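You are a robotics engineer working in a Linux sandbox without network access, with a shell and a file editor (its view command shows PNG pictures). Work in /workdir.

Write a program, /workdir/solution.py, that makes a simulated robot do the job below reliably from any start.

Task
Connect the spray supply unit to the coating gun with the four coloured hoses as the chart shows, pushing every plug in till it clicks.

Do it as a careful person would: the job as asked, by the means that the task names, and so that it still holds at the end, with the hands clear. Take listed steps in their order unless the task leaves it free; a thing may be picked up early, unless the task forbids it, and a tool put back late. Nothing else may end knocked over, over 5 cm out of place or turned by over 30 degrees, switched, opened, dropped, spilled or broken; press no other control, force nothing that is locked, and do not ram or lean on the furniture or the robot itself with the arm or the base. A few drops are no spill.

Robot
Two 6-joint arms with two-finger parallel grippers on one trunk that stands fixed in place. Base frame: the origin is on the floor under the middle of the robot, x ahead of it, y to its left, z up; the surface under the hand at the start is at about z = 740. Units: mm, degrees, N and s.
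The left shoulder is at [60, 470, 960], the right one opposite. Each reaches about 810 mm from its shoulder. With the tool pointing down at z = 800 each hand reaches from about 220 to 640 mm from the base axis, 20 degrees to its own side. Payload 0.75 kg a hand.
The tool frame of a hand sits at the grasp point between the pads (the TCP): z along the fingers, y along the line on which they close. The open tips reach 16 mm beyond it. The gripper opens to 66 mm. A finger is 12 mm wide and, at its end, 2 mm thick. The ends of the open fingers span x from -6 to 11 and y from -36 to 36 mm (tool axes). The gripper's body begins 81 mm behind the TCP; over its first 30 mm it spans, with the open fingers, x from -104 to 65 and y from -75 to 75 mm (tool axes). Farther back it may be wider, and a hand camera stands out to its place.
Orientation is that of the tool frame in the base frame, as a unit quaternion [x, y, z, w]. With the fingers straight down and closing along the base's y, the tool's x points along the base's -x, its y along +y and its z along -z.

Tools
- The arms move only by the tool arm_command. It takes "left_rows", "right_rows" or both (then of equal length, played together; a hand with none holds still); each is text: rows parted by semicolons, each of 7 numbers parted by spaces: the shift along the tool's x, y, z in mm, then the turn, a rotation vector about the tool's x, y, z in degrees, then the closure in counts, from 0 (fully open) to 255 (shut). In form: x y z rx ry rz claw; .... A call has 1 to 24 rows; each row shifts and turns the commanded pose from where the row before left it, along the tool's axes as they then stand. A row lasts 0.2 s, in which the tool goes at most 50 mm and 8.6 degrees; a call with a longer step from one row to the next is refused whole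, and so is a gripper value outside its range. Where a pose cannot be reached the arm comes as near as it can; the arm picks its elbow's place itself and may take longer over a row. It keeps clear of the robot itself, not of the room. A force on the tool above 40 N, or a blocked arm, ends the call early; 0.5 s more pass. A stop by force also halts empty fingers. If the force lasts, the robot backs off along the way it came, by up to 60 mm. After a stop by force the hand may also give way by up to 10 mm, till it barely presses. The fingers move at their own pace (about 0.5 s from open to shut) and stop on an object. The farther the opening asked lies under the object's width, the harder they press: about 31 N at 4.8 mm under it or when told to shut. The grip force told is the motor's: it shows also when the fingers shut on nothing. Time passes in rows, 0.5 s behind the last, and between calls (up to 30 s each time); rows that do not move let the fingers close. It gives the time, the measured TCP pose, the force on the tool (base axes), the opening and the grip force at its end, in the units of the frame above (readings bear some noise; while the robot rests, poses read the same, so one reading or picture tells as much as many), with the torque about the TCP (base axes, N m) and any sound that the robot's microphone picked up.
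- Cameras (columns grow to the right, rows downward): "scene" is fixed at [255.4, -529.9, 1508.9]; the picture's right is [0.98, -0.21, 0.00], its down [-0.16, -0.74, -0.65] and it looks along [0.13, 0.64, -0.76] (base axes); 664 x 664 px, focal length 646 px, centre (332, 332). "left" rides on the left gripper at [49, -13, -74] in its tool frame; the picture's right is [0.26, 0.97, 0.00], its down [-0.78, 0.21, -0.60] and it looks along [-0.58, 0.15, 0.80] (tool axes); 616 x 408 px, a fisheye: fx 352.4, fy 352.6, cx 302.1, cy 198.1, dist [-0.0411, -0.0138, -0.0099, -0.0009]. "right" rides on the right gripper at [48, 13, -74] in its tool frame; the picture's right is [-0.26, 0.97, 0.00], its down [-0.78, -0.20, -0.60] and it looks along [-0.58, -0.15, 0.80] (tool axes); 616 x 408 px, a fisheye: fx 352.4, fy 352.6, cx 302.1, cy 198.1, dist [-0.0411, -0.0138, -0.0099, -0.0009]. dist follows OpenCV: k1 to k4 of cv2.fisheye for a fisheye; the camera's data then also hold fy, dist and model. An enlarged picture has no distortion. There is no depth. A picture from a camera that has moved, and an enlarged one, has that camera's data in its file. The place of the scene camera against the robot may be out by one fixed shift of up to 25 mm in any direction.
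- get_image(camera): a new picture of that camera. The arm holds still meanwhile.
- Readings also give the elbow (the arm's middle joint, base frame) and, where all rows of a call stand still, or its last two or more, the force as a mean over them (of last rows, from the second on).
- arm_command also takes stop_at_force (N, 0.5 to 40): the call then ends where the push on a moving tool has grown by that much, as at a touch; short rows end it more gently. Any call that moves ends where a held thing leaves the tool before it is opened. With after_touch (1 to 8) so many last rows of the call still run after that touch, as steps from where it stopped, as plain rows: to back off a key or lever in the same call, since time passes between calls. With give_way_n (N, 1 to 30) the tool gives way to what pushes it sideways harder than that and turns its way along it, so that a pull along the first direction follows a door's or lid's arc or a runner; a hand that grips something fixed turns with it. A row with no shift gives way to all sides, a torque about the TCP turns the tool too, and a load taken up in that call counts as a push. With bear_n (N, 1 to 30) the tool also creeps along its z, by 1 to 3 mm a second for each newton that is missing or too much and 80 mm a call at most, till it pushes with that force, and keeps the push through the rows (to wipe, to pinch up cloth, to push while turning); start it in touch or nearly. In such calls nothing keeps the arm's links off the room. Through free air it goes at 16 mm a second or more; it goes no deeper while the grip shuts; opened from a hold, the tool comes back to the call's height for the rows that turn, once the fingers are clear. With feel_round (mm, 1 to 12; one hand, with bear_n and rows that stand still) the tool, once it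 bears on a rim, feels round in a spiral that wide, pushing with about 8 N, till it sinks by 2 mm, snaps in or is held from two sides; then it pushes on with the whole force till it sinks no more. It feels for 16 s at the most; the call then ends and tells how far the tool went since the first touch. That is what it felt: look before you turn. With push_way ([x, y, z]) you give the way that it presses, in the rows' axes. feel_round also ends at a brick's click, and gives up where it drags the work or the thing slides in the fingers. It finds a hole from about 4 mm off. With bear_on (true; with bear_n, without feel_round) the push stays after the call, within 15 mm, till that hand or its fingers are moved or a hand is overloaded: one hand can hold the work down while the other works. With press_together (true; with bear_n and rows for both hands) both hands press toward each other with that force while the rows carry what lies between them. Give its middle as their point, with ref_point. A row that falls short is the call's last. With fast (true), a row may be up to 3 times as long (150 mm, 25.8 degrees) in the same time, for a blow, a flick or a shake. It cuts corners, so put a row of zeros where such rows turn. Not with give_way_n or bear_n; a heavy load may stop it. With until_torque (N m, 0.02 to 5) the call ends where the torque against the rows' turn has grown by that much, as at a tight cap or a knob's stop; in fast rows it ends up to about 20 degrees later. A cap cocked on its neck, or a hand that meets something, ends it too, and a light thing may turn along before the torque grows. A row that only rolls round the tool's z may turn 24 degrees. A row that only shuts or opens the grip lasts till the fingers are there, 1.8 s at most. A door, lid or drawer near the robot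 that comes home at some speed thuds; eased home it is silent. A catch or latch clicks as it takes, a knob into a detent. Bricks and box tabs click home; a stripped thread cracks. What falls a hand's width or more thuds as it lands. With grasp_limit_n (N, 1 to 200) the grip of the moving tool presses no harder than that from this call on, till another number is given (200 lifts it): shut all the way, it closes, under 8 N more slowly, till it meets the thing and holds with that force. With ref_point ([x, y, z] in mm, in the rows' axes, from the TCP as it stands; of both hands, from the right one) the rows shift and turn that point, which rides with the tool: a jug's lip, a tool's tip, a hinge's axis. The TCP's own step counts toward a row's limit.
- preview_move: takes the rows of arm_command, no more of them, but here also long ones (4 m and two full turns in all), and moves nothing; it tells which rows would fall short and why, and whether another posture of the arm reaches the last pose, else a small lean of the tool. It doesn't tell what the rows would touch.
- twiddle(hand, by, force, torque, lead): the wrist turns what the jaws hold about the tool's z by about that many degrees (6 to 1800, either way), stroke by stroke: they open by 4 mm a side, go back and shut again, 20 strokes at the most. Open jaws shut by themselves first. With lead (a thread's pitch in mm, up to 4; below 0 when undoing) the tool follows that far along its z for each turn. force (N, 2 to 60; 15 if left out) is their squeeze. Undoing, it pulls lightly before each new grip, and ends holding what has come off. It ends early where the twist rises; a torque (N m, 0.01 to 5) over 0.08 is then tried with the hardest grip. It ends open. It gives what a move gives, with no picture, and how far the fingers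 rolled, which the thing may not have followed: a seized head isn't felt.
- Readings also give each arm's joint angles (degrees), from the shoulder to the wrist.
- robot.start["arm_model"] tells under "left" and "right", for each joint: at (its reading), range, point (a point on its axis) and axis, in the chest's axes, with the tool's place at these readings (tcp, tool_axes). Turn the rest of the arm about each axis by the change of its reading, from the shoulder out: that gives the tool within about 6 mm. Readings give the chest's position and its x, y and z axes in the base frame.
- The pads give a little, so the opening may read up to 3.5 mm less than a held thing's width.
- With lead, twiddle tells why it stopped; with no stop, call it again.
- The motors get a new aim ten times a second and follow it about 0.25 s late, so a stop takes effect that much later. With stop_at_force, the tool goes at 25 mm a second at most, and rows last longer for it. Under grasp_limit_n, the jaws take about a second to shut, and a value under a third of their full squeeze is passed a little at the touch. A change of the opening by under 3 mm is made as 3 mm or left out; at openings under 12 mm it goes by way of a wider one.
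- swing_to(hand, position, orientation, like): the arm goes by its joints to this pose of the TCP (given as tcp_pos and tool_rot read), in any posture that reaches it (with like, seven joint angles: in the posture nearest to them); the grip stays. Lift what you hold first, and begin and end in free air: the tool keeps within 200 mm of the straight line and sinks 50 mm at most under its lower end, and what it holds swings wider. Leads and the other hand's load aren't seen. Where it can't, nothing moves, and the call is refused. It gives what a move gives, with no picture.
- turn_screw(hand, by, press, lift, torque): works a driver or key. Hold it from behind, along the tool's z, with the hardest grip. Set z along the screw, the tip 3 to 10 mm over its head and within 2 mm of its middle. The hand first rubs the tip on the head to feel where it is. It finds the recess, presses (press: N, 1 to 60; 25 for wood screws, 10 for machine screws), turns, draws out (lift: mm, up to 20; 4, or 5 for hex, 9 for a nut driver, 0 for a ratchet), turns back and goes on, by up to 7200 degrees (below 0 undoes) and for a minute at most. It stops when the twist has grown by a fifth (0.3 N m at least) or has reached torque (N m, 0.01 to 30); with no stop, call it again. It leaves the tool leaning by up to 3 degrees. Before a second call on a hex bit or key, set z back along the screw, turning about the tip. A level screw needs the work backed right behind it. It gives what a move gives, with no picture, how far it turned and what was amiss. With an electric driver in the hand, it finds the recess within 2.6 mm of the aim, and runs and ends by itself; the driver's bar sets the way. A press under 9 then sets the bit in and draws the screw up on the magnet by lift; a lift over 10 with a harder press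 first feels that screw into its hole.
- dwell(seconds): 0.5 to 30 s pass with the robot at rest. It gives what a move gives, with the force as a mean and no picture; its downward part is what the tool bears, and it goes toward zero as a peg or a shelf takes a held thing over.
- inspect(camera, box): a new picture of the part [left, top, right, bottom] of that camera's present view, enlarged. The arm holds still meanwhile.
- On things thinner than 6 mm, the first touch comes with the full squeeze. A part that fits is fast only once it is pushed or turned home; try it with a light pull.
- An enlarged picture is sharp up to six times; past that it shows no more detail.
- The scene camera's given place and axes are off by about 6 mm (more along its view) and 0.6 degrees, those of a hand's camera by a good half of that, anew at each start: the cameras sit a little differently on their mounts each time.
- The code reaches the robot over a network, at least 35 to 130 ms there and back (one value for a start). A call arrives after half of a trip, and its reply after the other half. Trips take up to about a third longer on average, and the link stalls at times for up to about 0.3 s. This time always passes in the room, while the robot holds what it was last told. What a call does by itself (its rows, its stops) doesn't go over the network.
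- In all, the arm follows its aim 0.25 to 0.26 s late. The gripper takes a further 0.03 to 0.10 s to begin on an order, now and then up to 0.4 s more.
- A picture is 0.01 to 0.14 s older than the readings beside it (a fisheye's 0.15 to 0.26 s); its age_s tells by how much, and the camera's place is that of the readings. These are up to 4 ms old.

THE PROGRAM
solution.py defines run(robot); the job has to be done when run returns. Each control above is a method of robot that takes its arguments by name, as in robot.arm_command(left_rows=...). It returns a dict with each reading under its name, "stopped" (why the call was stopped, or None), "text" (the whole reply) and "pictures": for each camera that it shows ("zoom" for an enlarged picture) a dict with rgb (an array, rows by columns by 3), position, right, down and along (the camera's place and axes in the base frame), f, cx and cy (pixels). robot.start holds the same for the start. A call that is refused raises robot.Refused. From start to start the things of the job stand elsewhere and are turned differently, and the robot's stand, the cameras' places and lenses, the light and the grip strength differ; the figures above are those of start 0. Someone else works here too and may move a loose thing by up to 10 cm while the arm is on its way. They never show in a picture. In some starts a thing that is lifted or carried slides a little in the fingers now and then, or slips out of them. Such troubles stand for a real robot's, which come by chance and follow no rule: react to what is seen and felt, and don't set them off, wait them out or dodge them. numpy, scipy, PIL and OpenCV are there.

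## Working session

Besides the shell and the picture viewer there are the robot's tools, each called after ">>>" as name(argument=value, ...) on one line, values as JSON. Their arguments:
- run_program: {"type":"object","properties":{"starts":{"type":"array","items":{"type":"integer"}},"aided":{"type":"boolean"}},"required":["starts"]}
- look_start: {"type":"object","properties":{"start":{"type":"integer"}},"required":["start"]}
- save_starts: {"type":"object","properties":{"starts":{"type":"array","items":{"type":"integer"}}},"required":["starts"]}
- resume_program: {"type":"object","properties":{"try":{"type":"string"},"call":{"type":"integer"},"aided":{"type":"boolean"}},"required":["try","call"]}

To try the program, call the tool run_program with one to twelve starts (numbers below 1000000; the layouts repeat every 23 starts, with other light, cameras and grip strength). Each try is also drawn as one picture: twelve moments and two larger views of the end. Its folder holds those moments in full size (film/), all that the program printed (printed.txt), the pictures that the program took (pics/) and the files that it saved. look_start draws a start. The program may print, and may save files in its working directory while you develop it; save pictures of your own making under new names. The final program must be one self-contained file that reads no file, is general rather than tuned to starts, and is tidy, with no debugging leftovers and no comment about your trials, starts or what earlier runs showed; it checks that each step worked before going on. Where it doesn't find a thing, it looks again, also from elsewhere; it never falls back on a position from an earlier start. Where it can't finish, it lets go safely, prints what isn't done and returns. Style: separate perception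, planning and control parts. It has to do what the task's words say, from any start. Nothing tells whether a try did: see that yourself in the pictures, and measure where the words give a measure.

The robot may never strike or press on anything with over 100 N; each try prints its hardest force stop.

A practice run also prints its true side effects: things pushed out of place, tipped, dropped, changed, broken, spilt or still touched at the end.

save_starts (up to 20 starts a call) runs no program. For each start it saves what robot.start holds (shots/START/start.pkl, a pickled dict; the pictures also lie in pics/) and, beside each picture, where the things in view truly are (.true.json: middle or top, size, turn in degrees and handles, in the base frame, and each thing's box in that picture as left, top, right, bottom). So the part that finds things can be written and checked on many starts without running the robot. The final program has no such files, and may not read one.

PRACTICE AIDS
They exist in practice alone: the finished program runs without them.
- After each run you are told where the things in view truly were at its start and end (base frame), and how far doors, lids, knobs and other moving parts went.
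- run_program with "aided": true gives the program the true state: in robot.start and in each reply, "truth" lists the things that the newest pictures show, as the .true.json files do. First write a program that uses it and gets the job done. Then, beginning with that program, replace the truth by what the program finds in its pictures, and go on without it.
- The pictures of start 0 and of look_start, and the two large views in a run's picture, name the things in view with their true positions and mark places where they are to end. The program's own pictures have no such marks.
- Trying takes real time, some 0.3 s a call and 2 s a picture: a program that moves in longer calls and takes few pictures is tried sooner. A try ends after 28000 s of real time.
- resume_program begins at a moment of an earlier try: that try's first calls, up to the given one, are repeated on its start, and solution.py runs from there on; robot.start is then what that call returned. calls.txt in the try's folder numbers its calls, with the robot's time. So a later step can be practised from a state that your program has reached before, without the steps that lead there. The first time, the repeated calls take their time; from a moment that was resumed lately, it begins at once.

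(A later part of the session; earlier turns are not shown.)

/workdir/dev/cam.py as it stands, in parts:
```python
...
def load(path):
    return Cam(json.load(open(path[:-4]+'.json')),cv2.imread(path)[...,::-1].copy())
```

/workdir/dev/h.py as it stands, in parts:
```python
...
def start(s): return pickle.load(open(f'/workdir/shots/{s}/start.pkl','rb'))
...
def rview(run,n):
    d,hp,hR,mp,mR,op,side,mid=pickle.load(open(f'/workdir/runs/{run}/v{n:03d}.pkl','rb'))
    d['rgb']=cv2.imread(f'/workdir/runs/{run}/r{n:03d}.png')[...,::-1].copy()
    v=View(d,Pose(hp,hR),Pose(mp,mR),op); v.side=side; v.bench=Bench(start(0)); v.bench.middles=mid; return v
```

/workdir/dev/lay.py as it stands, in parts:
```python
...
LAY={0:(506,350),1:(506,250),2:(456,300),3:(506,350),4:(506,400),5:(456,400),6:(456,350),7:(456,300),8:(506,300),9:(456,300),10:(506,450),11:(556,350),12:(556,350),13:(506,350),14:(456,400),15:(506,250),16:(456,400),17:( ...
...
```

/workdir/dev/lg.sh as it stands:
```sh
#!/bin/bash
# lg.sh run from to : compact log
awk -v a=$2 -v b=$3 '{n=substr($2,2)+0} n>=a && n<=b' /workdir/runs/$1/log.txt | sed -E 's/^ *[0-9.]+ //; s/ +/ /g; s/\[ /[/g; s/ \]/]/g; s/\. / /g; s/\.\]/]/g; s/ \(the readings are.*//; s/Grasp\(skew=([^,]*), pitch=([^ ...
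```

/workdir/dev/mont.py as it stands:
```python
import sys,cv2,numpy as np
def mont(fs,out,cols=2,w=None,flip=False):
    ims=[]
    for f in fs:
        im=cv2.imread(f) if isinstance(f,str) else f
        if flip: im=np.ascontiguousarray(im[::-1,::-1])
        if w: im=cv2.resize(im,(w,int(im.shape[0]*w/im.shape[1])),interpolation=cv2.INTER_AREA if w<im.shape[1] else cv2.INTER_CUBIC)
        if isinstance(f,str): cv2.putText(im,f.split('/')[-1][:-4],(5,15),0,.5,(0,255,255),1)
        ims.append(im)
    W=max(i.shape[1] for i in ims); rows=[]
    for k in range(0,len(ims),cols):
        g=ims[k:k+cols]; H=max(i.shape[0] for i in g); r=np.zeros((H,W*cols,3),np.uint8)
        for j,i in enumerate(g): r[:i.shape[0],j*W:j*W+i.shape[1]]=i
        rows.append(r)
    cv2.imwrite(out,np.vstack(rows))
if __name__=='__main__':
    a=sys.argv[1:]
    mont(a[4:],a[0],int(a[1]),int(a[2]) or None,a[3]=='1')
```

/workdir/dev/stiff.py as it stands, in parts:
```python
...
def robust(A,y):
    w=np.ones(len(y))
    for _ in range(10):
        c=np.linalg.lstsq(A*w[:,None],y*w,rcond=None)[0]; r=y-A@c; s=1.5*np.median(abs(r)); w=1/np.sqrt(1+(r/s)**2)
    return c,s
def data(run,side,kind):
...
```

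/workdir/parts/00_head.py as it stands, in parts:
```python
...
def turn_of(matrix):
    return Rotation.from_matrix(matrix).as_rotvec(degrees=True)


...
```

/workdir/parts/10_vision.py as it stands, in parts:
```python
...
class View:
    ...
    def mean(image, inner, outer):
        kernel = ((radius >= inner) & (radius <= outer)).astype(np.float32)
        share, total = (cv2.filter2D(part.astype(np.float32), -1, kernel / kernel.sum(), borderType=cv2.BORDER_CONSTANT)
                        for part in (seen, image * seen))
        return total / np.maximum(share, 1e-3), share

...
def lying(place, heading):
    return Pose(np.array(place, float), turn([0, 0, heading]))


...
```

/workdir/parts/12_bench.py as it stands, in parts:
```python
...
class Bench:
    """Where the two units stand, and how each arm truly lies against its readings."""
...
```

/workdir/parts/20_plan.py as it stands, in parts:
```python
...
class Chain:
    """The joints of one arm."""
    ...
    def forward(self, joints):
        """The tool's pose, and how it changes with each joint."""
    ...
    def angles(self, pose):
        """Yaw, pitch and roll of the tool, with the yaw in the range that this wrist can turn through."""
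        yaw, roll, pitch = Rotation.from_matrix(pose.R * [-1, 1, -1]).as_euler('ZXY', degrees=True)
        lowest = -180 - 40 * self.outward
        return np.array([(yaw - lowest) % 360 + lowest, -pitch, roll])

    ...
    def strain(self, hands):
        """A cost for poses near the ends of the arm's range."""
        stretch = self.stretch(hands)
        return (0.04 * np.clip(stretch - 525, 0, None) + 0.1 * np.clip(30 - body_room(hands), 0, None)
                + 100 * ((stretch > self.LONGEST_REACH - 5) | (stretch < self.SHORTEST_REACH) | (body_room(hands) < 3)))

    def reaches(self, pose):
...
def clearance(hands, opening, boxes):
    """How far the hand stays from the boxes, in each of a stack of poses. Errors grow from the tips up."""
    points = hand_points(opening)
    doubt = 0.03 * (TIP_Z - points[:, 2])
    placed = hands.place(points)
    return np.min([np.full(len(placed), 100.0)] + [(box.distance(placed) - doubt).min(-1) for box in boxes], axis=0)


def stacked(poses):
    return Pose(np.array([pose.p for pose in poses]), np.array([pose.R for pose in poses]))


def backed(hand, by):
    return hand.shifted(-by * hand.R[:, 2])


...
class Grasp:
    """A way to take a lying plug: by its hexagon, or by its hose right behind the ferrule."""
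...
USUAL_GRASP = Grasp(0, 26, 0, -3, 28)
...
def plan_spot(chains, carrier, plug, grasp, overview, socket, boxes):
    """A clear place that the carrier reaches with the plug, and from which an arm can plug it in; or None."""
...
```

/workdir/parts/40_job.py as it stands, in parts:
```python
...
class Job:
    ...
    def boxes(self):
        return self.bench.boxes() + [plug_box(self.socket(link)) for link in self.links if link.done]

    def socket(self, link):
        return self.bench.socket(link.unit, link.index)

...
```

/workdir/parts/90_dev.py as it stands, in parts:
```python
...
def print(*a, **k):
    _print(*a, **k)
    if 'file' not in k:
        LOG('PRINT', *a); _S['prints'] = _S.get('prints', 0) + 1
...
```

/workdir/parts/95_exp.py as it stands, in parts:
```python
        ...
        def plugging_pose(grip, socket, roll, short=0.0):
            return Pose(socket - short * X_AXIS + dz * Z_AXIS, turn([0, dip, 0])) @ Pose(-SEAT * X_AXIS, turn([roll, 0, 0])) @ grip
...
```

>>> resume_program(try="023_start17", call=63, aided=true)

```text
start 17: the program ran to its end; ended at 125 s after 38 calls; force stops 3, the hardest at 40 N; side effects: sg red hose a is still touched; picture: runs/026_start17/film.png
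truly, at the start (base frame, mm): blue spray hose middle [437.0, -92.0, 744.0]; blue hose plug middle [474.0, 162.0, 747.0], turned 0.0 degrees; blue hose plug middle [388.0, -345.0, 747.0], turned 174.0 degrees; yellow spray hose middle [307.0, -36.0, 745.0]; yellow hose plug middle [355.0, 205.0, 748.0], turned -29.0 degrees; yellow hose plug middle [342.0, -287.0, 747.0], turned -165.0 degrees; red spray hose middle [412.0, -72.0, 745.0]; red hose plug middle [404.0, 183.0, 747.0], turned -3.0 degrees; red hose plug middle [435.0, -328.0, 747.0], turned -175.0 degrees; white spray hose middle [322.0, 77.0, 744.0]; white hose plug middle [284.0, 329.0, 747.0], turned 2.0 degrees; white hose plug middle [392.0, -169.0, 747.0], turned -161.0 degrees; brass basket nut middle [512.0, -470.0, 746.0], turned 90.0 degrees; basket top plate middle [402.0, -550.0, 752.0], turned -90.0 degrees
truly, at the end (base frame, mm): blue spray hose middle [437.0, -92.0, 744.0]; blue hose plug middle [474.0, 162.0, 747.0], turned 0.0 degrees; blue hose plug middle [388.0, -345.0, 747.0], turned 174.0 degrees; yellow spray hose middle [307.0, -36.0, 745.0]; yellow hose plug middle [351.0, 208.0, 749.0], turned -25.0 degrees; yellow hose plug middle [344.0, -287.0, 749.0], turned -165.0 degrees; red spray hose middle [387.0, -51.0, 756.0]; red hose plug middle [467.0, 123.0, 790.0], turned -90.0 degrees; white spray hose middle [320.0, 77.0, 744.0]; white hose plug middle [284.0, 330.0, 749.0], turned 2.0 degrees; white hose plug middle [388.0, -170.0, 749.0], turned -160.0 degrees; hose chart middle [743.0, 68.0, 885.0], turned -91.0 degrees; basket top plate middle [402.0, -550.0, 752.0], turned -90.0 degrees; brass basket nut middle [512.0, -525.0, 746.0], turned 90.0 degrees; brass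 basket nut middle [512.0, -470.0, 746.0], turned 90.0 degrees; brass basket nut middle [512.0, -580.0, 746.0], turned 90.0 degrees
dip -2 0
start off [-9.3  0.1 -1.1] [ 0.2  0.5 -0. ] F [-16.5  15.4   3.1] inhand [ 0.7  0.1 12.4] 21.1 true [485.0, 122.0, 789.0] 91 []
12  off [-4.6 -0.3 -1.1] [-0.3  1.   0.8] F [-33.5  19.3   1.5] inhand [ 0.7  0.1 12.4] 21.0 true [489.0, 122.0, 790.0] 91 []
16 stop off [-4.2 -0.4 -1. ] [-0.3  1.   1.1] F [ 1.2 -1.8  2.7] inhand [ 0.7  0.1 12.3] 20.8 true [490.0, 122.0, 790.0] 91 []
20  off [-0.1  0.1  0.3] [-0.6  0.6  0.7] F [-33.7  13.5  -3.6] inhand [ 2.1  0.  12. ] 21.2 true [494.0, 122.0, 791.0] 88 ['snap']
dip -2 -1
start off [-8.4 -0.7  0.4] [ 0.2 -0.   0.2] F [-19.2  17.1   4.8] inhand [ 1.   0.1 12.6] 23.6 true [486.0, 122.0, 790.0] 91 []
20 stop off [-0.2 -0.4  1.5] [-0.7  0.2  1. ] F [-3.2  4.1 -0.6] inhand [ 1.6  0.  12.2] 25.4 true [494.0, 122.0, 790.0] 89 ['snap']
dip -4 0
start off [-8.4 -0.8 -0.4] [-0.1  0.4  0.3] F [-19.1  15.9   5.3] inhand [ 1.4  0.1 12. ] 21.9 true [486.0, 121.0, 789.0] 92 []
16  off [ 1.8 -0.5  1.3] [-0.8  0.2  0.8] F [-29.6  15.8   0.8] inhand [ 4.  -0.  11.5] 22.1 true [494.0, 122.0, 790.0] 90 ['snap']
dip 0 -1
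start off [-9.2 -0.6  0.3] [0.1 0.4 0. ] F [-20.3  17.4   5.4] inhand [ 3.3  0.  12. ] 23.5 true [485.0, 122.0, 790.0] 90 []
16 stop off [-0.4 -0.6  0.5] [-0.4  0.6  0.7] F [-1.5 -0.3  0.6] inhand [ 3.3  0.1 12. ] 23.5 true [494.0, 122.0, 790.0] 90 ['snap']
real 109 s from 16:39:34, sim 125 s, 101 calls {'arm_command': array([24. , 76.6]), 'inspect': array([14. , 27.8])}
```

```bash
cd /workdir/dev; cat > stiff2.py <<'E'
from stiff import *
runs=[r.split('/')[-1] for p in sys.argv[1:] for r in sorted(glob.glob(f'/workdir/runs/{p}_*'))]
for side in (0,1):
    X=[];D=[];Fs=[]
    for run in runs:
        try: Jv,Jw,F,M,dq,b=data(run,side,'push')
        except Exception as e: continue
        # lever of the plug (12 mm down the tool z)
        lever=Jv[:,0]+np.cross(Jw.transpose(0,2,1),np.array([0.005,0,-0.011]))[...,0]
        X.append(lever);D.append(dq);Fs.append(F)
    if not X: continue
    X=np.vstack(X);D=np.vstack(D);Fs=np.vstack(Fs)
    f=(D[:,0]-0.22*np.sign(X[:,0]))/X[:,0]*2.8   # force by the base joint
    ok=(f>1)&(np.abs(X[:,0])>0.1)
    print('side',side,ok.sum(),'f',np.percentile(f[ok],[10,50,90]),'levers',X[ok].mean(0))
    for j in range(1,6):
        k,s=robust(np.c_[X[ok,j]*f[ok],np.ones(ok.sum())],D[ok,j]); print('  joint',j,'K %.2f const %.2f res %.2f'%(1/k[0],k[1],s))
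E
python3 stiff2.py 023; python3 stiff2.py 022
```

```text
side 0 572 f [ 5.79 10.97 17.44] levers [-0.25 -0.13 -0.31 -0.09 -0.12 -0.  ]
  joint 1 K 1.10 const 0.86 res 0.45
  joint 2 K 3.74 const -0.55 res 0.27
  joint 3 K 1.84 const -0.39 res 0.44
  joint 4 K 2.46 const -0.26 res 0.27
  joint 5 K -0.22 const -0.09 res 0.43
side 1 38 f [ 8.55 15.16 23.36] levers [-0.36 -0.11 -0.23 -0.13 -0.08  0.  ]
  joint 1 K 2.37 const -0.24 res 0.12
  joint 2 K 3.96 const -0.27 res 0.10
  joint 3 K 1.45 const 0.07 res 0.41
  joint 4 K 3.15 const -0.14 res 0.39
  joint 5 K -0.12 const -0.04 res 0.38
side 0 325 f [ 4.01 11.33 16.99] levers [-0.25 -0.13 -0.31 -0.08 -0.09 -0.  ]
  joint 1 K 5.42 const 0.50 res 0.27
  joint 2 K 13.38 const -0.56 res 0.35
  joint 3 K 1.29 const -0.48 res 0.55
  joint 4 K 2.04 const -0.24 res 0.29
  joint 5 K -0.11 const 0.13 res 0.50
side 1 254 f [ 2.89  9.78 17.56] levers [-0.43 -0.11 -0.22 -0.1  -0.09 -0.  ]
  joint 1 K 3.03 const 0.81 res 0.29
  joint 2 K -690.02 const -0.78 res 0.40
  joint 3 K 1.20 const -0.33 res 0.32
  joint 4 K 2.30 const -0.19 res 0.38
  joint 5 K -0.13 const -0.13 res 0.35
```

```bash
cd /workdir; ls runs/023_start13/film; grep -n "CONNECT\|PRINT\|snap" runs/023_start13/log.txt | cut -c1-130 | grep -v " push "
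```

```text
00_0s.png
01_27s.png
02_68s.png
03_91s.png
04_120s.png
05_152s.png
06_218s.png
07_271s.png
08_337s.png
09_419s.png
10_575s.png
11_644s.png
70: 62.4 #33 CONNECT blue hose to socket 1 of the supply unit 1
95: 94.0 #56     ['heard: snap'] None
100: 98.8 #59 CONNECT red hose to socket 3 of the supply unit 1
170:180.4 #120 PRINT red hose to socket 3 of the supply unit: the plug did not click in
171:180.4 #120 CONNECT red hose to socket 3 of the supply unit 2
199:218.2 #146     ['heard: snap'] stopped in row 2 (left hand): the held thing left the tool; the commanded pose is now the measu
204:222.2 #149 CONNECT white hose to socket 4 of the supply unit 1
273:298.9 #208 PRINT white hose to socket 4 of the supply unit: the plug did not click in
274:298.9 #208 CONNECT white hose to socket 4 of the supply unit 2
351:384.5 #275 PRINT white hose to socket 4 of the supply unit: the plug did not click in
352:384.5 #275 CONNECT yellow hose to socket 2 of the supply unit 1
390:426.2 #309     ['heard: snap'] None
395:430.0 #312 CONNECT white hose to socket 4 of the supply unit 3
467:508.3 #374 PRINT white hose to socket 4 of the supply unit: the plug did not click in
468:508.3 #374 CONNECT white hose to socket 4 of the supply unit 4
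533:579.2 #431     ['heard: snap'] stopped in row 2 (left hand): the force on the tool passed its limit at 40 N (the readings are 
560:639.8 #466 CONNECT yellow hose to socket 1 of the gun unit 1
563:644.3 #469 PRINT yellow hose to socket 1 of the gun unit: the plug is no longer where it was seen
564:644.3 #469 CONNECT yellow hose to socket 1 of the gun unit 2
```

View /workdir/runs/023_start13/film.png

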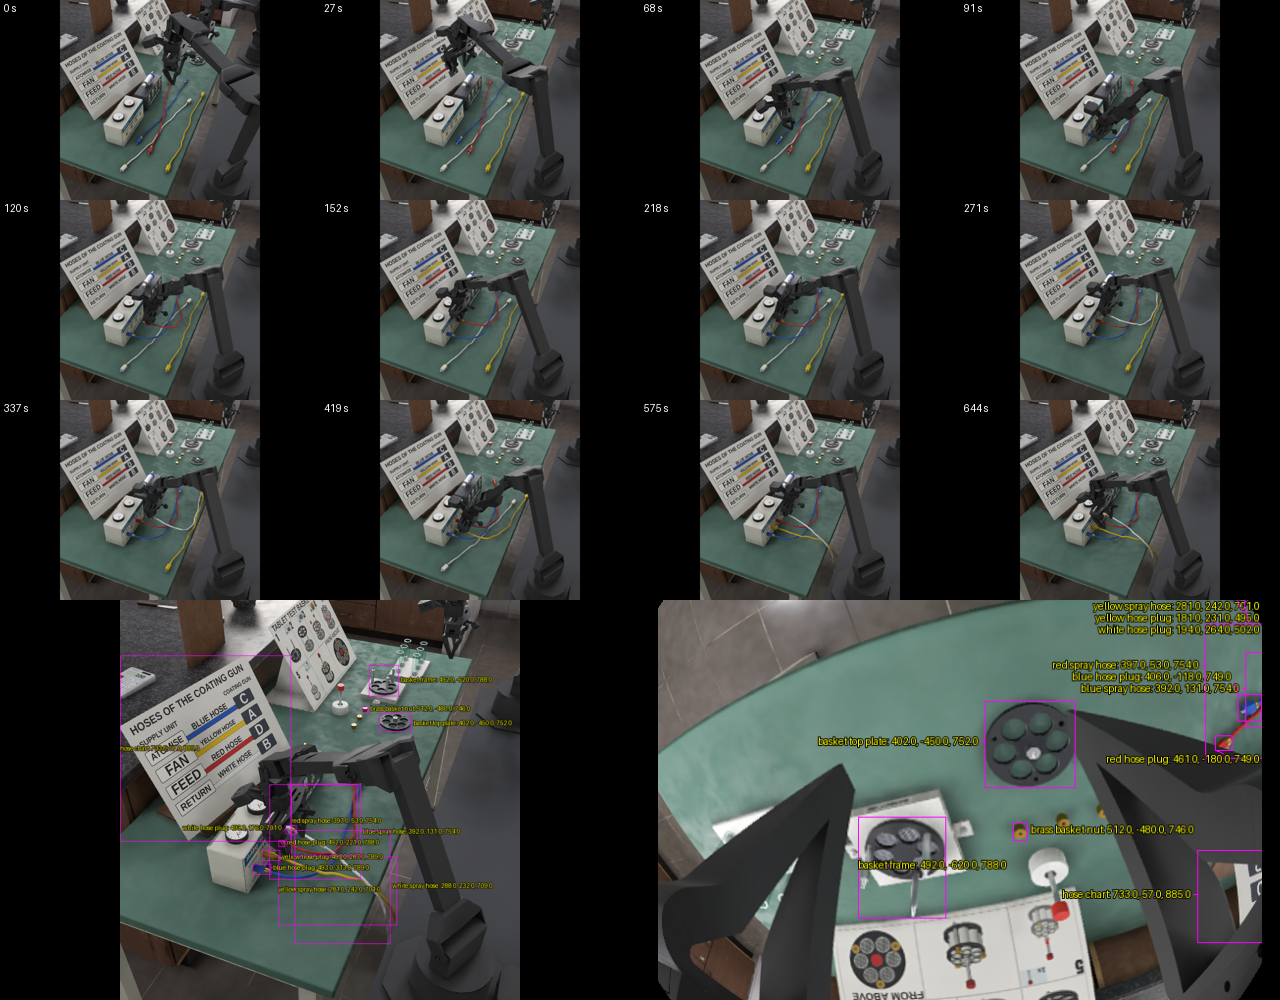

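```bash
cd /workdir; cat > dev/ends.py <<'E'
import sys,pickle,glob,numpy as np
from lay import LAY
# true x of every plug against the face, as the pictures of a run went by
for run in sys.argv[2:]:
    s=int(run.split('start')[1]); X,Y=LAY[s%23]; last={}
    ev={}
    for l in open(f'/workdir/runs/{run}/log.txt'):
        if 'CONNECT' in l or 'PRINT' in l or ("heard: snap" in l): ev.setdefault(int(l.split('#')[1].split()[0]),[]).append(l.split(None,2)[2].strip().replace('hose to socket ','').replace(' of the','')[:50])
    out=[]
    for n in range(600):
        try: t=pickle.load(open(f'/workdir/runs/{run}/v{n:03d}.pkl','rb'))[0].get('_truth') or []
        except FileNotFoundError: t=[]
        for o in t:
            if o['name'].startswith(sys.argv[1]+' spray'):
                c=np.array(o['centre'])-[X,Y,740]
                if np.abs(c-last.get(0,1e9)).max()>8: out.append(f"#{n} mid {c.astype(int).tolist()}"); last[0]=c
        out+=['\n'+e for e in ev.get(n,[])]
    print(run,' '.join(out))
E
cd dev; python3 ends.py yellow 023_start12 023_start9 023_start22 | cut -c1-260 | grep -v "^PRINT\|^\['heard.*[^]]$" | head -60
```

```text
023_start12 #3 mid [-211, -261, 4] 
CONNECT white 4 supply unit 1 
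CONNECT white 4 supply unit 2 
CONNECT red 3 supply unit 1 
CONNECT red 3 supply unit 2 
CONNECT yellow 2 supply unit 1 #224 mid [-210, -284, 18] #226 mid [-197, -241, 15] #238 mid [-189, -231, 13] 
CONNECT yellow 2 supply unit 2 #276 mid [-248, -9, -734] 
CONNECT blue 1 supply unit 1 
CONNECT yellow 2 supply unit 3 
CONNECT yellow 2 supply unit 4
023_start9 #3 mid [-214, -301, 4] 
CONNECT red 3 supply unit 1 
CONNECT yellow 2 supply unit 1 #77 mid [-204, -321, 16] #79 mid [-196, -244, 14] #81 mid [-187, -238, 16] #94 mid [-197, -235, 15] 
CONNECT yellow 2 supply unit 2 #129 mid [-243, -186, -710] 
CONNECT blue 1 supply unit 1 
CONNECT blue 1 supply unit 2 
CONNECT white 4 supply unit 1 
CONNECT white 4 supply unit 2
023_start22 #3 mid [-215, -208, 4] 
CONNECT red 3 supply unit 1 
CONNECT blue 1 supply unit 1 
CONNECT blue 1 supply unit 2 
CONNECT red 3 supply unit 2 
CONNECT red 3 supply unit 3 
CONNECT white 4 supply unit 1 #280 mid [-253, -215, 1] 
CONNECT white 4 supply unit 2 
CONNECT yellow 2 supply unit 1 #404 mid [-255, -231, -4] #406 mid [-247, -104, -63] #408 mid [-239, -70, -54] #418 mid [-241, -82, -60] 
CONNECT white 4 supply unit 3 #428 mid [-224, -80, -39] #442 mid [-219, -134, -35] #454 mid [-216, -156, -32]
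```

```bash
cd /workdir; python3 - <<'E'
import cv2,glob,sys
sys.path.insert(0,'dev')
from mont import mont
fs=sorted(glob.glob('runs/023_start3/film/*'))[1:9]+sorted(glob.glob('runs/023_start9/film/*'))[2:6]
print(fs, cv2.imread(fs[0]).shape)
mont(fs,'tmp/m.png',4,330)
E
```

```text
['runs/023_start3/film/01_19s.png', 'runs/023_start3/film/02_51s.png', 'runs/023_start3/film/03_74s.png', 'runs/023_start3/film/04_94s.png', 'runs/023_start3/film/05_117s.png', 'runs/023_start3/film/06_138s.png', 'runs/023_start3/film/07_178s.png', 'runs/023_start3/film/08_210s.png', 'runs/023_start9/film/02_55s.png', 'runs/023_start9/film/03_78s.png', 'runs/023_start9/film/04_105s.png', 'runs/023_start9/film/05_132s.png'] (400, 640, 3)
```

View /workdir/tmp/m.png

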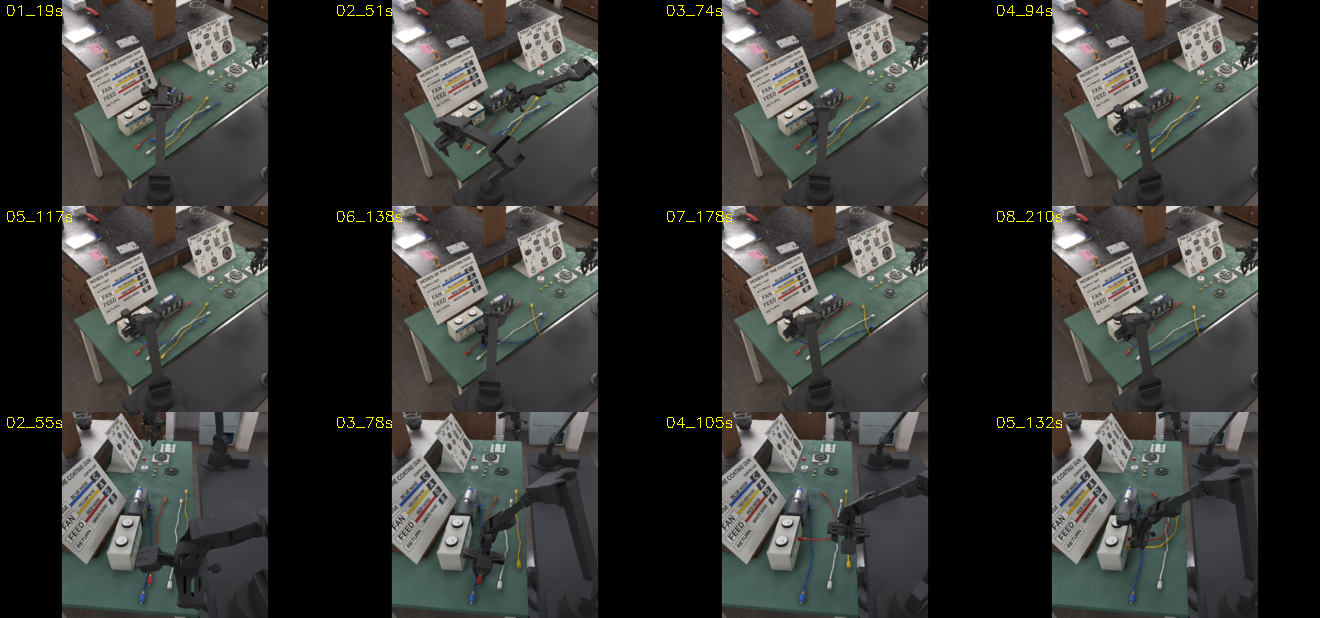

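```bash
cd /workdir/dev; python3 - <<'E'
import pickle,glob,numpy as np
from lay import LAY
t=pickle.load(open('/workdir/runs/023_start9/v079.pkl','rb'))[0]['_truth']
print([o for o in t if 'yellow spray' in o['name']])
for run in sorted(glob.glob('/workdir/runs/022_*')):
    s=int(run.split('start')[1]); X,Y=LAY[s%23]; lo={}
    for f in sorted(glob.glob(run+'/v*.pkl')):
        for o in pickle.load(open(f,'rb'))[0].get('_truth') or []:
            if 'hose plug' in o['name'] or 'spray hose' in o['name']:
                k=o['name'][0]+('p' if 'plug' in o['name'] else 'h'); c=o['centre']
                if k not in lo or c[0]-X<lo[k][0]: lo[k]=(int(c[0]-X),int(c[2]-740),int(f[-7:-4]))
    print(s,{k:lo[k] for k in ('yp','yh','wp','wh')})
E
```

```text
[{'name': 'yellow spray hose', 'centre': [260.0, 56.0, 754.0], 'corners': [[232.0, -169.0, 749.0], [232.0, -169.0, 749.0], [380.0, 217.0, 784.0], [304.0, 202.0, 772.0]], 'top_z': 784.0}]
0 {'yp': (-232, 9, 126), 'yh': (-207, 4, 3), 'wp': (-137, 8, 3), 'wh': (-153, 21, 126)}
10 {'yp': (-226, 9, 222), 'yh': (-204, 18, 86), 'wp': (-218, 7, 3), 'wh': (-193, 28, 281)}
11 {'yp': (-228, 9, 196), 'yh': (-216, 4, 111), 'wp': (-237, 9, 204), 'wh': (-180, 17, 86)}
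13 {'yp': (-240, 9, 300), 'yh': (-227, 19, 108), 'wp': (-231, 9, 300), 'wh': (-193, 17, 86)}
14 {'yp': (-210, 9, 166), 'yh': (-183, 16, 42), 'wp': (-177, 7, 3), 'wh': (-162, 4, 3)}
18 {'yp': (-231, 9, 120), 'yh': (-215, 4, 3), 'wp': (-232, 60, 206), 'wh': (-202, 30, 206)}
2 {'yp': (-226, 9, 150), 'yh': (-203, 4, 3), 'wp': (-210, 59, 253), 'wh': (-194, 29, 253)}
20 {'yp': (-250, 9, 168), 'yh': (-186, 16, 168), 'wp': (-133, 9, 108), 'wh': (-172, 16, 110)}
21 {'yp': (-217, 9, 236), 'yh': (-184, 14, 109), 'wp': (-99, 7, 3), 'wh': (-165, 24, 200)}
3 {'yp': (-216, 9, 33), 'yh': (-159, 5, 31), 'wp': (-183, 12, 322), 'wh': (-163, 26, 322)}
6 {'yp': (-245, 9, 134), 'yh': (-228, 4, 3), 'wp': (-249, 9, 227), 'wh': (-199, 20, 225)}
7 {'yp': (-222, 7, 3), 'yh': (-210, 4, 3), 'wp': (-167, 54, 95), 'wh': (-170, 16, 97)}
```

```bash
cd /workdir; for r in 0:"did not get" 17:"no better" 19:"0 mm apart" 8:"0 mm apart" 9:"too far"; do s=${r%%:*}; n=$(grep -m1 "${r#*:}" runs/023_start$s/log.txt | awk '{print substr($2,2)}'); echo "== $s $n"; W=200 dev/lg.sh 023_start$s $((n-9)) $n | grep -v "found\|fit_ring" | tail -11; done
```

```text
== 0 302
#293 l push 31 S off [-1.8 0.5 0.5] [-1.8 1.8 0.8] dq [-10 -2 -3 38 0 -25] F [-20.5 10.4 -0.7] [] 
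#294 l push 35 S off [-1.9 0.6 0.7] [-2.1 2.1 1] dq [-11 -3 -4 43 0 -27] F [-28.5 13.7 -2.6] [] 
#295 l relax [462.3 162.8 795.1] [2.5 -0.5 3.9]
#297 l relax [403.7 161.1 775.6] [4.1 -2.6 2.4]
#299 l relax [363.1 152.3 766.2] [15.9 -8.4 5.8]
#300 l grip 28 28.0
#302 l relax [295.2 131.3 816.6] [2.8 -1.9 3.9]
#302 PRINT white hose to socket 4 of the supply unit: the left arm did not get to its place
#302 CONNECT white hose to socket 4 of the supply unit 2
== 17 40
#31 r move [270 -500 990] [0 -0 0] err [-0.8 3.4 2.3] [0.7 -1.1 0.1] F [13.1 0.7 3.7] open 66.0
#32 l move [323.3 212.7 964.1] [0 -18 0] err [0.7 -1.8 -0.3] [0.4 -0.3 -0.1] F [-12.3 9.4 -4.8] open 66.0
#33 CONNECT blue hose to socket 1 of the supply unit 1
#34 plan left G(0,0,-25,0,26) cost 7.1 False 0
#35 l move [442.4 122.8 839.9] [30 -10 0] err [-0.9 -1 -2.1] [0.1 0.2 0.2] F [-17.4 13.5 1.3] open 66.0
#37 fit_plug v37 blue [473.3 161.4 752.3] head 89.6 tilt -0.2 moved [-1.3 -1.7 3.9] inhand [-61.9 17.9 75.6] pitch -4.8 sup 0.74 match 0.95 TRUE [474.0, 162.0, 747.0] yaw 90.0 tilt 90 ERR [-0.7 -0.6 5
#38 plan left G(0,0,-25,0,26) cost 6.8 False 7
#39 l move [323.3 123 964.1] [0 -18 0] err [1.3 0.4 -5.5] [0.8 0.1 0.5] F [1 -0.6 -7.4] open 66.0
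#40 PRINT blue hose to socket 1 of the supply unit: there is no better place for the plug
#40 CONNECT blue hose to socket 1 of the supply unit 2
== 19 241
#234 l push 23 S off [0.2 -0.1 3] [-0.9 0.8 0.9] dq [-7 -0 -10 23 7 -17] F [-37.1 13.6 -4.5] [] 
#235 [] stopped in row 2 (left hand): the held thing left the tool; the commanded pose is now the measured one
#235 l push 27 S off [8.7 1.4 7.9] [-2.2 1.3 1.3] dq [-19 -5 -16 49 7 -43] F [-1.5 1.5 -0.5] [] stopped in row 2 (left hand): the held thing left the tool; the commanded pose is now the measured one
#236 l relax [447.6 219.7 817.3] [-7.5 4 -0.5]
#237 l push -12 S off [-2.6 -4.1 2.8] [-3.2 4.9 -1.9] dq [-15 -11 -1 109 5 -112] F [3.5 -3.2 5.4] [] 
#238 l push -20 S off [-23.3 -2.5 -4.8] [0.9 6.2 -1.4] dq [2 4 -11 83 41 -85] F [-0.4 1.9 4.4] [] 
#239 l move [411.1 217.7 809.7] [-1.5 20.3 5.2] err [-0.7 1.5 -1.9] [0.5 0.4 -0.3] F [12.2 -11.3 -6.4] open 0.0
#240 l grip 28 28.0
#241 l move [386.1 212.9 873.7] [-1.8 20.1 5.7] err [1.2 -3.1 -0.6] [-0.1 -0.2 -0.4] F [-0.7 2.5 -9.9] open 28.0
#241 PRINT yellow hose to socket 2 of the supply unit: the fingers are 0 mm apart, so they do not hold the plug
#241 CONNECT yellow hose to socket 2 of the supply unit 2
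== 8 199
#192 l push 18 S off [-2.5 -1.9 2.2] [-0.7 0.3 0.5] dq [-2 -0 -6 13 4 -6] F [-38.9 9 -3.4] [] 
#193 [] stopped in row 2 (left hand): the held thing left the tool; the commanded pose is now the measured one
#193 l push 23 S off [14.7 0.6 12.3] [-2.3 -1.5 0.3] dq [-17 -3 -20 27 -5 -31] F [1.4 -0.7 1.9] [] stopped in row 2 (left hand): the held thing left the tool; the commanded pose is now the measured on
#194 l relax [510.2 264.2 824] [-4.3 1 -0.6]
#195 l push -12 S off [-0.3 -2.4 4.1] [-4.9 2.9 -2.4] dq [-17 -23 29 107 -11 -110] F [2.3 -2.2 3.1] [] 
#196 l push -20 S off [-21.6 0.3 -8.8] [1.6 3.8 -1.1] dq [9 1 11 17 26 -19] F [0.2 0.8 3.2] [] 
#197 l move [467.7 263.9 811.8] [0.2 17.8 0.1] err [1.6 0.1 -2.4] [0.5 0.3 0] F [14.6 -6.9 -5.7] open 0.0
#198 l grip 28 27.9
#199 l move [447.8 263.8 875.6] [0.3 17.7 0.3] err [-2.4 2.1 -2.6] [0.1 0.3 0.1] F [11.9 -6.5 -6.6] open 27.9
#199 PRINT blue hose to socket 1 of the supply unit: the fingers are 0 mm apart, so they do not hold the plug
#199 CONNECT white hose to socket 4 of the supply unit 1
== 9 324
#316 fit_plug v316 white [426 127.7 789.8] head -2.6 tilt 13.0 moved [1.4 0.4 -2.1] inhand [2.3 0.4 15.8] pitch 10.5 sup 0.35 match 0.75 TRUE [412.0, 125.0, 788.0] yaw -1.0 tilt 88 ERR [14 2.7 1.8]
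#317 l move [407.1 127.3 804.9] [-0 23.5 1.4] err [0.6 0.1 -0.1] [0.1 0.1 0.2] F [10.6 -13.6 -6.4] open 13.8
#318 l move [312.8 327.4 787.6] [78.9 30 0] err [1.6 -0.7 2.1] [0.1 -0.5 0.2] F [0.7 -3.3 5] open 13.8
#319 l move [315.7 342.1 761.7] [78.9 30 0] err [1 -2.6 3.6] [-0.2 -0.6 -0] F [-1.2 -5.9 16.7] open 13.8
#320 l move [315.7 342.1 761.7] [78.9 30 0] err [1.7 -2 3.3] [-0.2 -0.2 -0.7] F [-1.8 -6.7 21.1] open 13.8
#321 l move [315.7 342.1 761.7] [78.9 30 0] err [2.2 -1.4 3.5] [-0.3 -0.4 -0.4] F [0.3 -9 23] open 13.8
#322 l move [315.7 342.1 761.7] [78.9 30 0] err [2.4 -0.9 3.4] [-0.2 -0.6 -0.3] F [3.2 -7.9 24.1] open 13.8
#323 l grip 28 27.8
#324 l move [309 308.7 819.9] [79.3 29.8 0.2] err [0.3 -2.2 -1.8] [-0.3 -0.2 0.2] F [-0.7 2.6 -9.6] open 27.8
#324 PRINT white hose to socket 4 of the supply unit: the plug has moved too far in the fingers
#324 CONNECT white hose to socket 4 of the supply unit 2
```

```bash
cd /workdir; W=200 dev/lg.sh 023_start0 276 312 | grep -v "found\|fit_ring\|fit_plug" | cut -c1-170; awk '$1>=284 && $1<=304 && $2==0 {printf "%d %d q", $1,$3; for(i=4;i<=9;i++) printf " %6.1f",$i; printf " | dq"; for(i=10;i<=15;i++) printf " %5.1f",$i; printf " | F"; for(i=22;i<=24;i++) printf " %5.1f",$i; print ""}' runs/023_start0/raw.txt
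```

```text
#276 l move [339 341.1 778.5] [85.4 30 0] err [1.1 -0.4 0.3] [-0 -0.4 0.4] F [1.8 -4.2 6.2] open 27.7
#277 l move [339.8 350.1 763] [85.4 30 0] err [2.5 0.3 0.2] [-0 -0.2 0.2] F [2.8 -3.9 5.8] open 27.7
#278 l move [339.8 350.1 763] [85.4 30 0] err [1.4 -0.5 0.1] [-0.1 -0.4 -0.2] F [10.3 -8 -11] open 27.7
#279 l grip 0 16.0
#280 l move [338.3 322.1 811] [85.1 29.8 -0.1] err [-0 -1.5 0.2] [0.1 -0.1 0] F [-0.4 3.5 -11.9] open 16.0
#282 l move [443.7 167.1 803.9] [1.3 22 5] err [0.4 2.3 -0.4] [0.8 0.2 -0.3] F [-11.6 10.1 3.8] open 16.0
#284 l move [456.9 171.6 806.1] [0.8 21.9 5.2] err [-0.1 0.3 0.7] [-0.1 -0.1 -0.1] F [-12.5 10.7 3.6] open 16.0
#285 PUSH socket [499 172.9 792.4] sup 0.85 vs bench [-3.2 -0.6 1.9] roll 6 grip [-3.2 -0.1 13.1] [0.9 23.8 -0.4]
#286 l move [470.5 171.4 805.9] [0.7 21.9 5.3] err [0.9 -0.5 -1.3] [0.3 0.1 0] F [-13.3 12.1 2.4] open 16.0
#287 l move [479 171.4 805.9] [0.7 21.9 5.3] err [-3 -0 -1.6] [0.1 0.2 0.2] F [-17.9 14.4 5.5] open 15.7
#288 l push 7 A off [-7 0.3 -1.4] [-0.1 0.4 0.2] dq [-1 1 1 5 0 -2] F [-20 10 5.4] [] 
#289 l push 13 A off [-4.9 0.1 -1.2] [-0.5 0.3 0.8] dq [-3 3 -4 7 1 1] F [-25.7 10.9 2.6] [] 
#290 l push 18 S off [-4.2 0.1 -0.3] [-0.5 0.3 0.9] dq [-2 1 -2 7 2 3] F [-31.5 14.7 -5] [] 
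#291 l push 23 S off [-2.1 0.3 0.6] [-1 0.7 1] dq [-5 0 -5 17 1 -7] F [-36.7 14.6 -7] [] 
#292 l push 27 S off [-2 0.4 0.2] [-1.3 1.2 0.8] dq [-6 -2 -2 25 -0 -14] F [-9.7 1.6 0.9] [] 
#293 l push 31 S off [-1.8 0.5 0.5] [-1.8 1.8 0.8] dq [-10 -2 -3 38 0 -25] F [-20.5 10.4 -0.7] [] 
#294 l push 35 S off [-1.9 0.6 0.7] [-2.1 2.1 1] dq [-11 -3 -4 43 0 -27] F [-28.5 13.7 -2.6] [] 
#295 l relax [462.3 162.8 795.1] [2.5 -0.5 3.9]
#297 l relax [403.7 161.1 775.6] [4.1 -2.6 2.4]
#299 l relax [363.1 152.3 766.2] [15.9 -8.4 5.8]
#300 l grip 28 28.0
#302 l relax [295.2 131.3 816.6] [2.8 -1.9 3.9]
#302 PRINT white hose to socket 4 of the supply unit: the left arm did not get to its place
#302 CONNECT white hose to socket 4 of the supply unit 2
#303 l move [312.2 50 968.9] [0 -18 0] err [-19.1 -9 -15.1] [1.4 3.6 -0.8] F [-15.6 21.6 -4.8] open 65.8
#305 plan left G(0,30,0,-3,28) cost 0.5 True 0
#306 l move [321.1 142.8 843.7] [30 -10 0] err [-20.2 -0.8 -10.6] [0.9 2.6 -1.2] F [11.1 -14.3 -5.2] open 65.8
#309 plan left G(0,22,0,-3,22) cost 2.5 True 284
#311 l relax [313.1 164.9 790.2] [4.5 -4.2 -4.4]
#312 l grip 22 22.4
284 0 q   44.9   33.8   94.6  -30.4   41.9   58.0 | dq  -0.1   1.0  -0.7   0.5  -0.1  -0.3 | F -12.5  10.7   3.6
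286 0 q   43.8   35.9   90.9  -29.5   43.3   55.7 | dq  -0.1   0.4  -0.1   0.5  -0.3  -0.2 | F -13.3  12.1   2.4
287 0 q   43.3   36.4   90.0  -29.0   43.5   55.0 | dq  -0.4   0.7  -0.7   0.5  -0.2  -0.8 | F -17.9  14.4   5.5
288 0 q   43.0   36.6   89.6  -28.5   43.4   54.3 | dq  -0.9   0.3  -1.3  -0.3  -0.4  -0.3 | F -20.0  10.0   5.4
289 0 q   42.8   36.8   89.1  -28.2   43.5   54.5 | dq  -1.3  -0.2  -1.4  -0.8  -0.8  -0.6 | F -25.7  10.9   2.6
290 0 q   42.7   36.8   88.9  -28.1   43.7   54.5 | dq  -1.8  -1.2  -1.8  -1.6  -1.0  -0.2 | F -31.5  14.7  -5.0
291 0 q   42.3   36.8   88.5  -27.1   43.7   53.4 | dq  -2.1  -1.4  -2.0  -2.0  -1.2  -0.0 | F -36.7  14.6  -7.0
292 0 q   42.0   36.8   88.4  -26.1   43.7   52.4 | dq  -2.8  -1.6  -2.7  -1.7  -1.4  -0.6 | F  -9.7   1.6   0.9
293 0 q   41.7   36.8   88.2  -24.9   43.8   51.3 | dq  -3.0  -1.7  -3.1  -2.8  -1.5   0.2 | F -20.5  10.4  -0.7
294 0 q   41.6   36.7   88.2  -24.4   43.8   51.1 | dq  -3.5  -1.9  -3.6  -2.6  -1.6  -0.5 | F -28.5  13.7  -2.6
295 0 q   43.6   37.3   89.1  -22.6   44.6   51.1 | dq  -2.0  -1.0  -1.1  -1.4  -1.1  -0.3 | F   2.5  -0.5   3.9
296 0 q   47.0   35.4   95.8  -26.8   43.0   56.9 | dq  -2.0  -2.9  -1.4  -3.1  -1.2   1.0 | F  13.3 -14.1  -8.5
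297 0 q   48.9   35.4   97.3  -23.5   43.6   55.9 | dq  -1.9  -0.4  -1.7  -2.9  -0.7   0.7 | F   4.1  -2.6   2.4
298 0 q   51.0   35.4   98.7  -20.5   44.5   55.4 | dq  -2.1  -0.4  -1.6  -2.6  -1.2   0.3 | F   4.4  -4.0   2.6
299 0 q   52.3   35.0   99.6  -18.8   44.8   54.8 | dq  -1.4  -0.1  -1.1  -1.4  -0.5   0.4 | F  15.9  -8.4   5.8
300 0 q   53.2   35.2   99.7  -17.1   45.7   54.7 | dq  -2.3  -0.2  -1.1  -3.1  -1.5   0.5 | F   1.8  -0.8   4.3
301 0 q   56.7   28.4   98.6  -11.7   57.0   52.2 | dq  -1.6  -2.9  -1.1  -2.9  -1.6   0.7 | F   0.0   2.8  -9.5
302 0 q   58.5   28.4   99.0   -8.6   58.0   51.5 | dq  -1.8  -0.4  -0.6  -2.7  -1.2   0.5 | F   2.8  -1.9   3.9
303 0 q   55.3   38.4   55.4   14.7   99.1   49.9 | dq  -1.8  -1.5  -0.3  -1.8  -1.2  -1.0 | F -15.6  21.6  -4.8
```

```bash
cd /workdir; for s in 0 3 4 7 8 9 11 12 13 17 19 22; do echo -n "$s:$(grep -v ' push ' runs/023_start$s/log.txt | grep -c 'passed its limit') "; done; echo; grep -h -v ' push ' runs/023_start*/log.txt | grep "stopped in\|stopped " | sed -E 's/.*\] //; s/[0-9]+/N/g' | sort | uniq -c; grep -n "291\|292" runs/023_start0/calls.txt
```

```text
0:13 3:12 4:22 7:18 8:15 9:14 11:20 12:15 13:20 17:12 19:17 22:24 
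    193 stopped in row N (left hand): the force on the tool passed its limit at N N (the readings are from after the stop); the commanded pose is now the measured one
      3 stopped in row N (left hand): the held thing left the tool; the commanded pose is now the measured one
      9 stopped in row N (right hand): the force on the tool passed its limit at N N (the readings are from after the stop); the commanded pose is now the measured one
215:215 291.8 s arm_command
291:291 387.0 s arm_command
292:292 388.5 s arm_command
```

```bash
cd /workdir/dev; python3 - <<'E'
from lay import *
rows=[]
for run in sorted(glob.glob('/workdir/runs/02[23]_*')):
    a=np.loadtxt(run+'/raw.txt'); st=pickle.load(open(run+'/start.pkl','rb'))
    for side in (0,1):
        c=Chain(st,['left','right'][side]); b=a[a[:,1]==side]
        r=b[:,9]+b[:,15]/2.8
        for k in range(1,len(b)):
            if b[k,2] or b[k-1,2]: continue
            p0=c.forward(b[k-1,3:9])[0]; p1=c.forward(b[k-1,3:9]+b[k-1,9:15])[0]
            d=np.linalg.norm(p1.p-p0.p)
            if d>14 and abs(r[k-1])<0.9: rows.append((d,np.linalg.norm(turn_of(p1.R@p0.R.T)),np.linalg.norm(b[k-1,21:24]),r[k]-r[k-1],b[k,0],side))
rows=np.array(rows); 
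print(len(rows)); j=np.abs(rows[:,3])>1.0
print('jumps'); print(rows[j]); print('no jump, largest d'); print(rows[~j][np.argsort(-rows[~j,0])][:8]); print('no jump, largest F'); print(rows[~j][np.argsort(-rows[~j,2])][:5])
E
```

```text
824
jumps
[[ 18.75   2.05  10.54  -1.69  17.     1.  ]
 [ 17.5    1.94   9.43  -1.43  17.     1.  ]
 [ 15.48   1.54  22.45   1.09 227.     0.  ]
 [ 15.93   1.85   9.04   1.29  19.     1.  ]
 [ 31.15   2.61  32.56   1.37 173.     1.  ]
 [ 39.49   4.74  40.11  -1.65 292.     0.  ]
 [ 19.54   2.09   9.5   -1.35  23.     1.  ]
 [ 18.56   1.85   7.65   1.17  29.     1.  ]
 [ 19.93   2.04   8.99   1.21  29.     1.  ]
 [ 27.01   3.87  38.2   -1.34 100.     0.  ]
 [ 17.02   1.95   7.77  -1.87  23.     1.  ]
 [ 19.83   2.24   8.55  -1.35  23.     1.  ]
 [ 15.21   1.58   8.96  -1.14  23.     1.  ]]
no jump, largest d
[[ 62.17   5.36  17.68   0.54  84.     0.  ]
 [ 51.31   0.91  19.59  -0.2  224.     1.  ]
 [ 46.35   3.    21.62   0.18 266.     1.  ]
 [ 46.14   5.08  39.26   0.44 117.     0.  ]
 [ 45.47   3.4   38.17  -0.38 244.     1.  ]
 [ 44.44   4.71  31.95  -0.37 343.     1.  ]
 [ 44.41   2.88  22.63   0.06 265.     1.  ]
 [ 44.17   3.56  19.58  -0.13 226.     1.  ]]
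no jump, largest F
[[ 19.33   1.73  40.24  -0.33 114.     0.  ]
 [ 30.51   2.73  39.64   0.2  169.     1.  ]
 [ 46.14   5.08  39.26   0.44 117.     0.  ]
 [ 19.31   2.58  39.18  -0.18 118.     0.  ]
 [ 24.43   2.54  39.15   0.12 144.     1.  ]]
```

```bash
cd /workdir/dev; python3 - <<'E'
from lay import *
v=rview('023_start17',40); st=pickle.load(open('/workdir/runs/023_start17/start.pkl','rb'))
b=Bench(st); b.middles=v.bench.middles; print(b.middles)
plug=lying([473.3,161.4,752.3],89.6); grasp=Grasp(0,0,-25,0,26); carrier=b.chains['left']; socket=b.socket('supply',0); boxes=b.boxes()
for y in (160,220,280,340):
  for x in (435,400,370,340):
    sp=lying([x,y,748.5],89.6); h=sp@grasp.hand
    print(x,y,'strain %.1f'%carrier.strain(stacked([h]))[0],'clear %.0f'%clearance(stacked([h]),26,boxes)[0],carrier.reaches(h),carrier.reaches(backed(h,70)),'next %.1f'%carrier.strain(stacked([sp@USUAL_GRASP.hand]))[0], carrier.angles(h))
print(plan_spot(b.chains.values(),carrier,plug,grasp,v,socket,boxes))
for p in (7,11,13,15,18,22,30,45):
    print(p,[ '%.1f'%clearance(stacked([plugging_pose(Grasp(0,p,0,a,28).hand,socket,0)]),16,boxes)[0] for a in (-7,-3,2,5,7)])
E
```

```text
{'supply': array([507.83, 146.05]), 'gun': array([505.39, -99.03])}
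435 160 strain 0.0 clear 37 True True next 1.0 [ 89.6  -0.  -25. ]
400 160 strain 0.0 clear 72 False False next 0.0 [ 89.6  -0.  -25. ]
370 160 strain 0.0 clear 100 False False next 0.0 [ 89.6  -0.  -25. ]
340 160 strain 0.0 clear 100 False False next 0.0 [ 89.6  -0.  -25. ]
435 220 strain 0.0 clear 37 False True next 0.0 [ 89.6  -0.  -25. ]
400 220 strain 0.0 clear 72 False False next 0.0 [ 89.6  -0.  -25. ]
370 220 strain 0.0 clear 100 False False next 0.0 [ 89.6  -0.  -25. ]
340 220 strain 0.0 clear 100 False False next 0.0 [ 89.6  -0.  -25. ]
435 280 strain 0.0 clear 38 False True next 0.0 [ 89.6  -0.  -25. ]
400 280 strain 0.0 clear 72 False True next 0.0 [ 89.6  -0.  -25. ]
370 280 strain 0.0 clear 100 False False next 0.0 [ 89.6  -0.  -25. ]
340 280 strain 0.0 clear 100 False False next 0.0 [ 89.6  -0.  -25. ]
435 340 strain 0.0 clear 73 False True next 0.0 [ 89.6  -0.  -25. ]
400 340 strain 0.0 clear 96 False True next 0.0 [ 89.6  -0.  -25. ]
370 340 strain 0.0 clear 100 False True next 0.0 [ 89.6  -0.  -25. ]
340 340 strain 0.0 clear 100 False False next 0.0 [ 89.6  -0.  -25. ]
Pose(p=array([437.83, 141.4 , 748.5 ]), R=array([[ 0.01, -1.  ,  0.  ],
       [ 1.  ,  0.01,  0.  ],
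       [ 0.  ,  0.  ,  1.  ]]))
7 ['-6.3', '-10.3', '-12.1', '-15.1', '-17.1']
11 ['-2.8', '-6.8', '-10.2', '-12.3', '-14.3']
13 ['-1.0', '-5.0', '-9.4', '-10.9', '-12.9']
15 ['0.8', '-3.2', '-8.2', '-9.4', '-11.4']
18 ['3.6', '-0.4', '-5.4', '-7.9', '-9.2']
22 ['7.4', '3.4', '-1.6', '-4.6', '-6.6']
30 ['9.5', '5.5', '0.5', '-2.5', '-4.5']
45 ['9.3', '5.3', '0.3', '-2.7', '-4.7']
```

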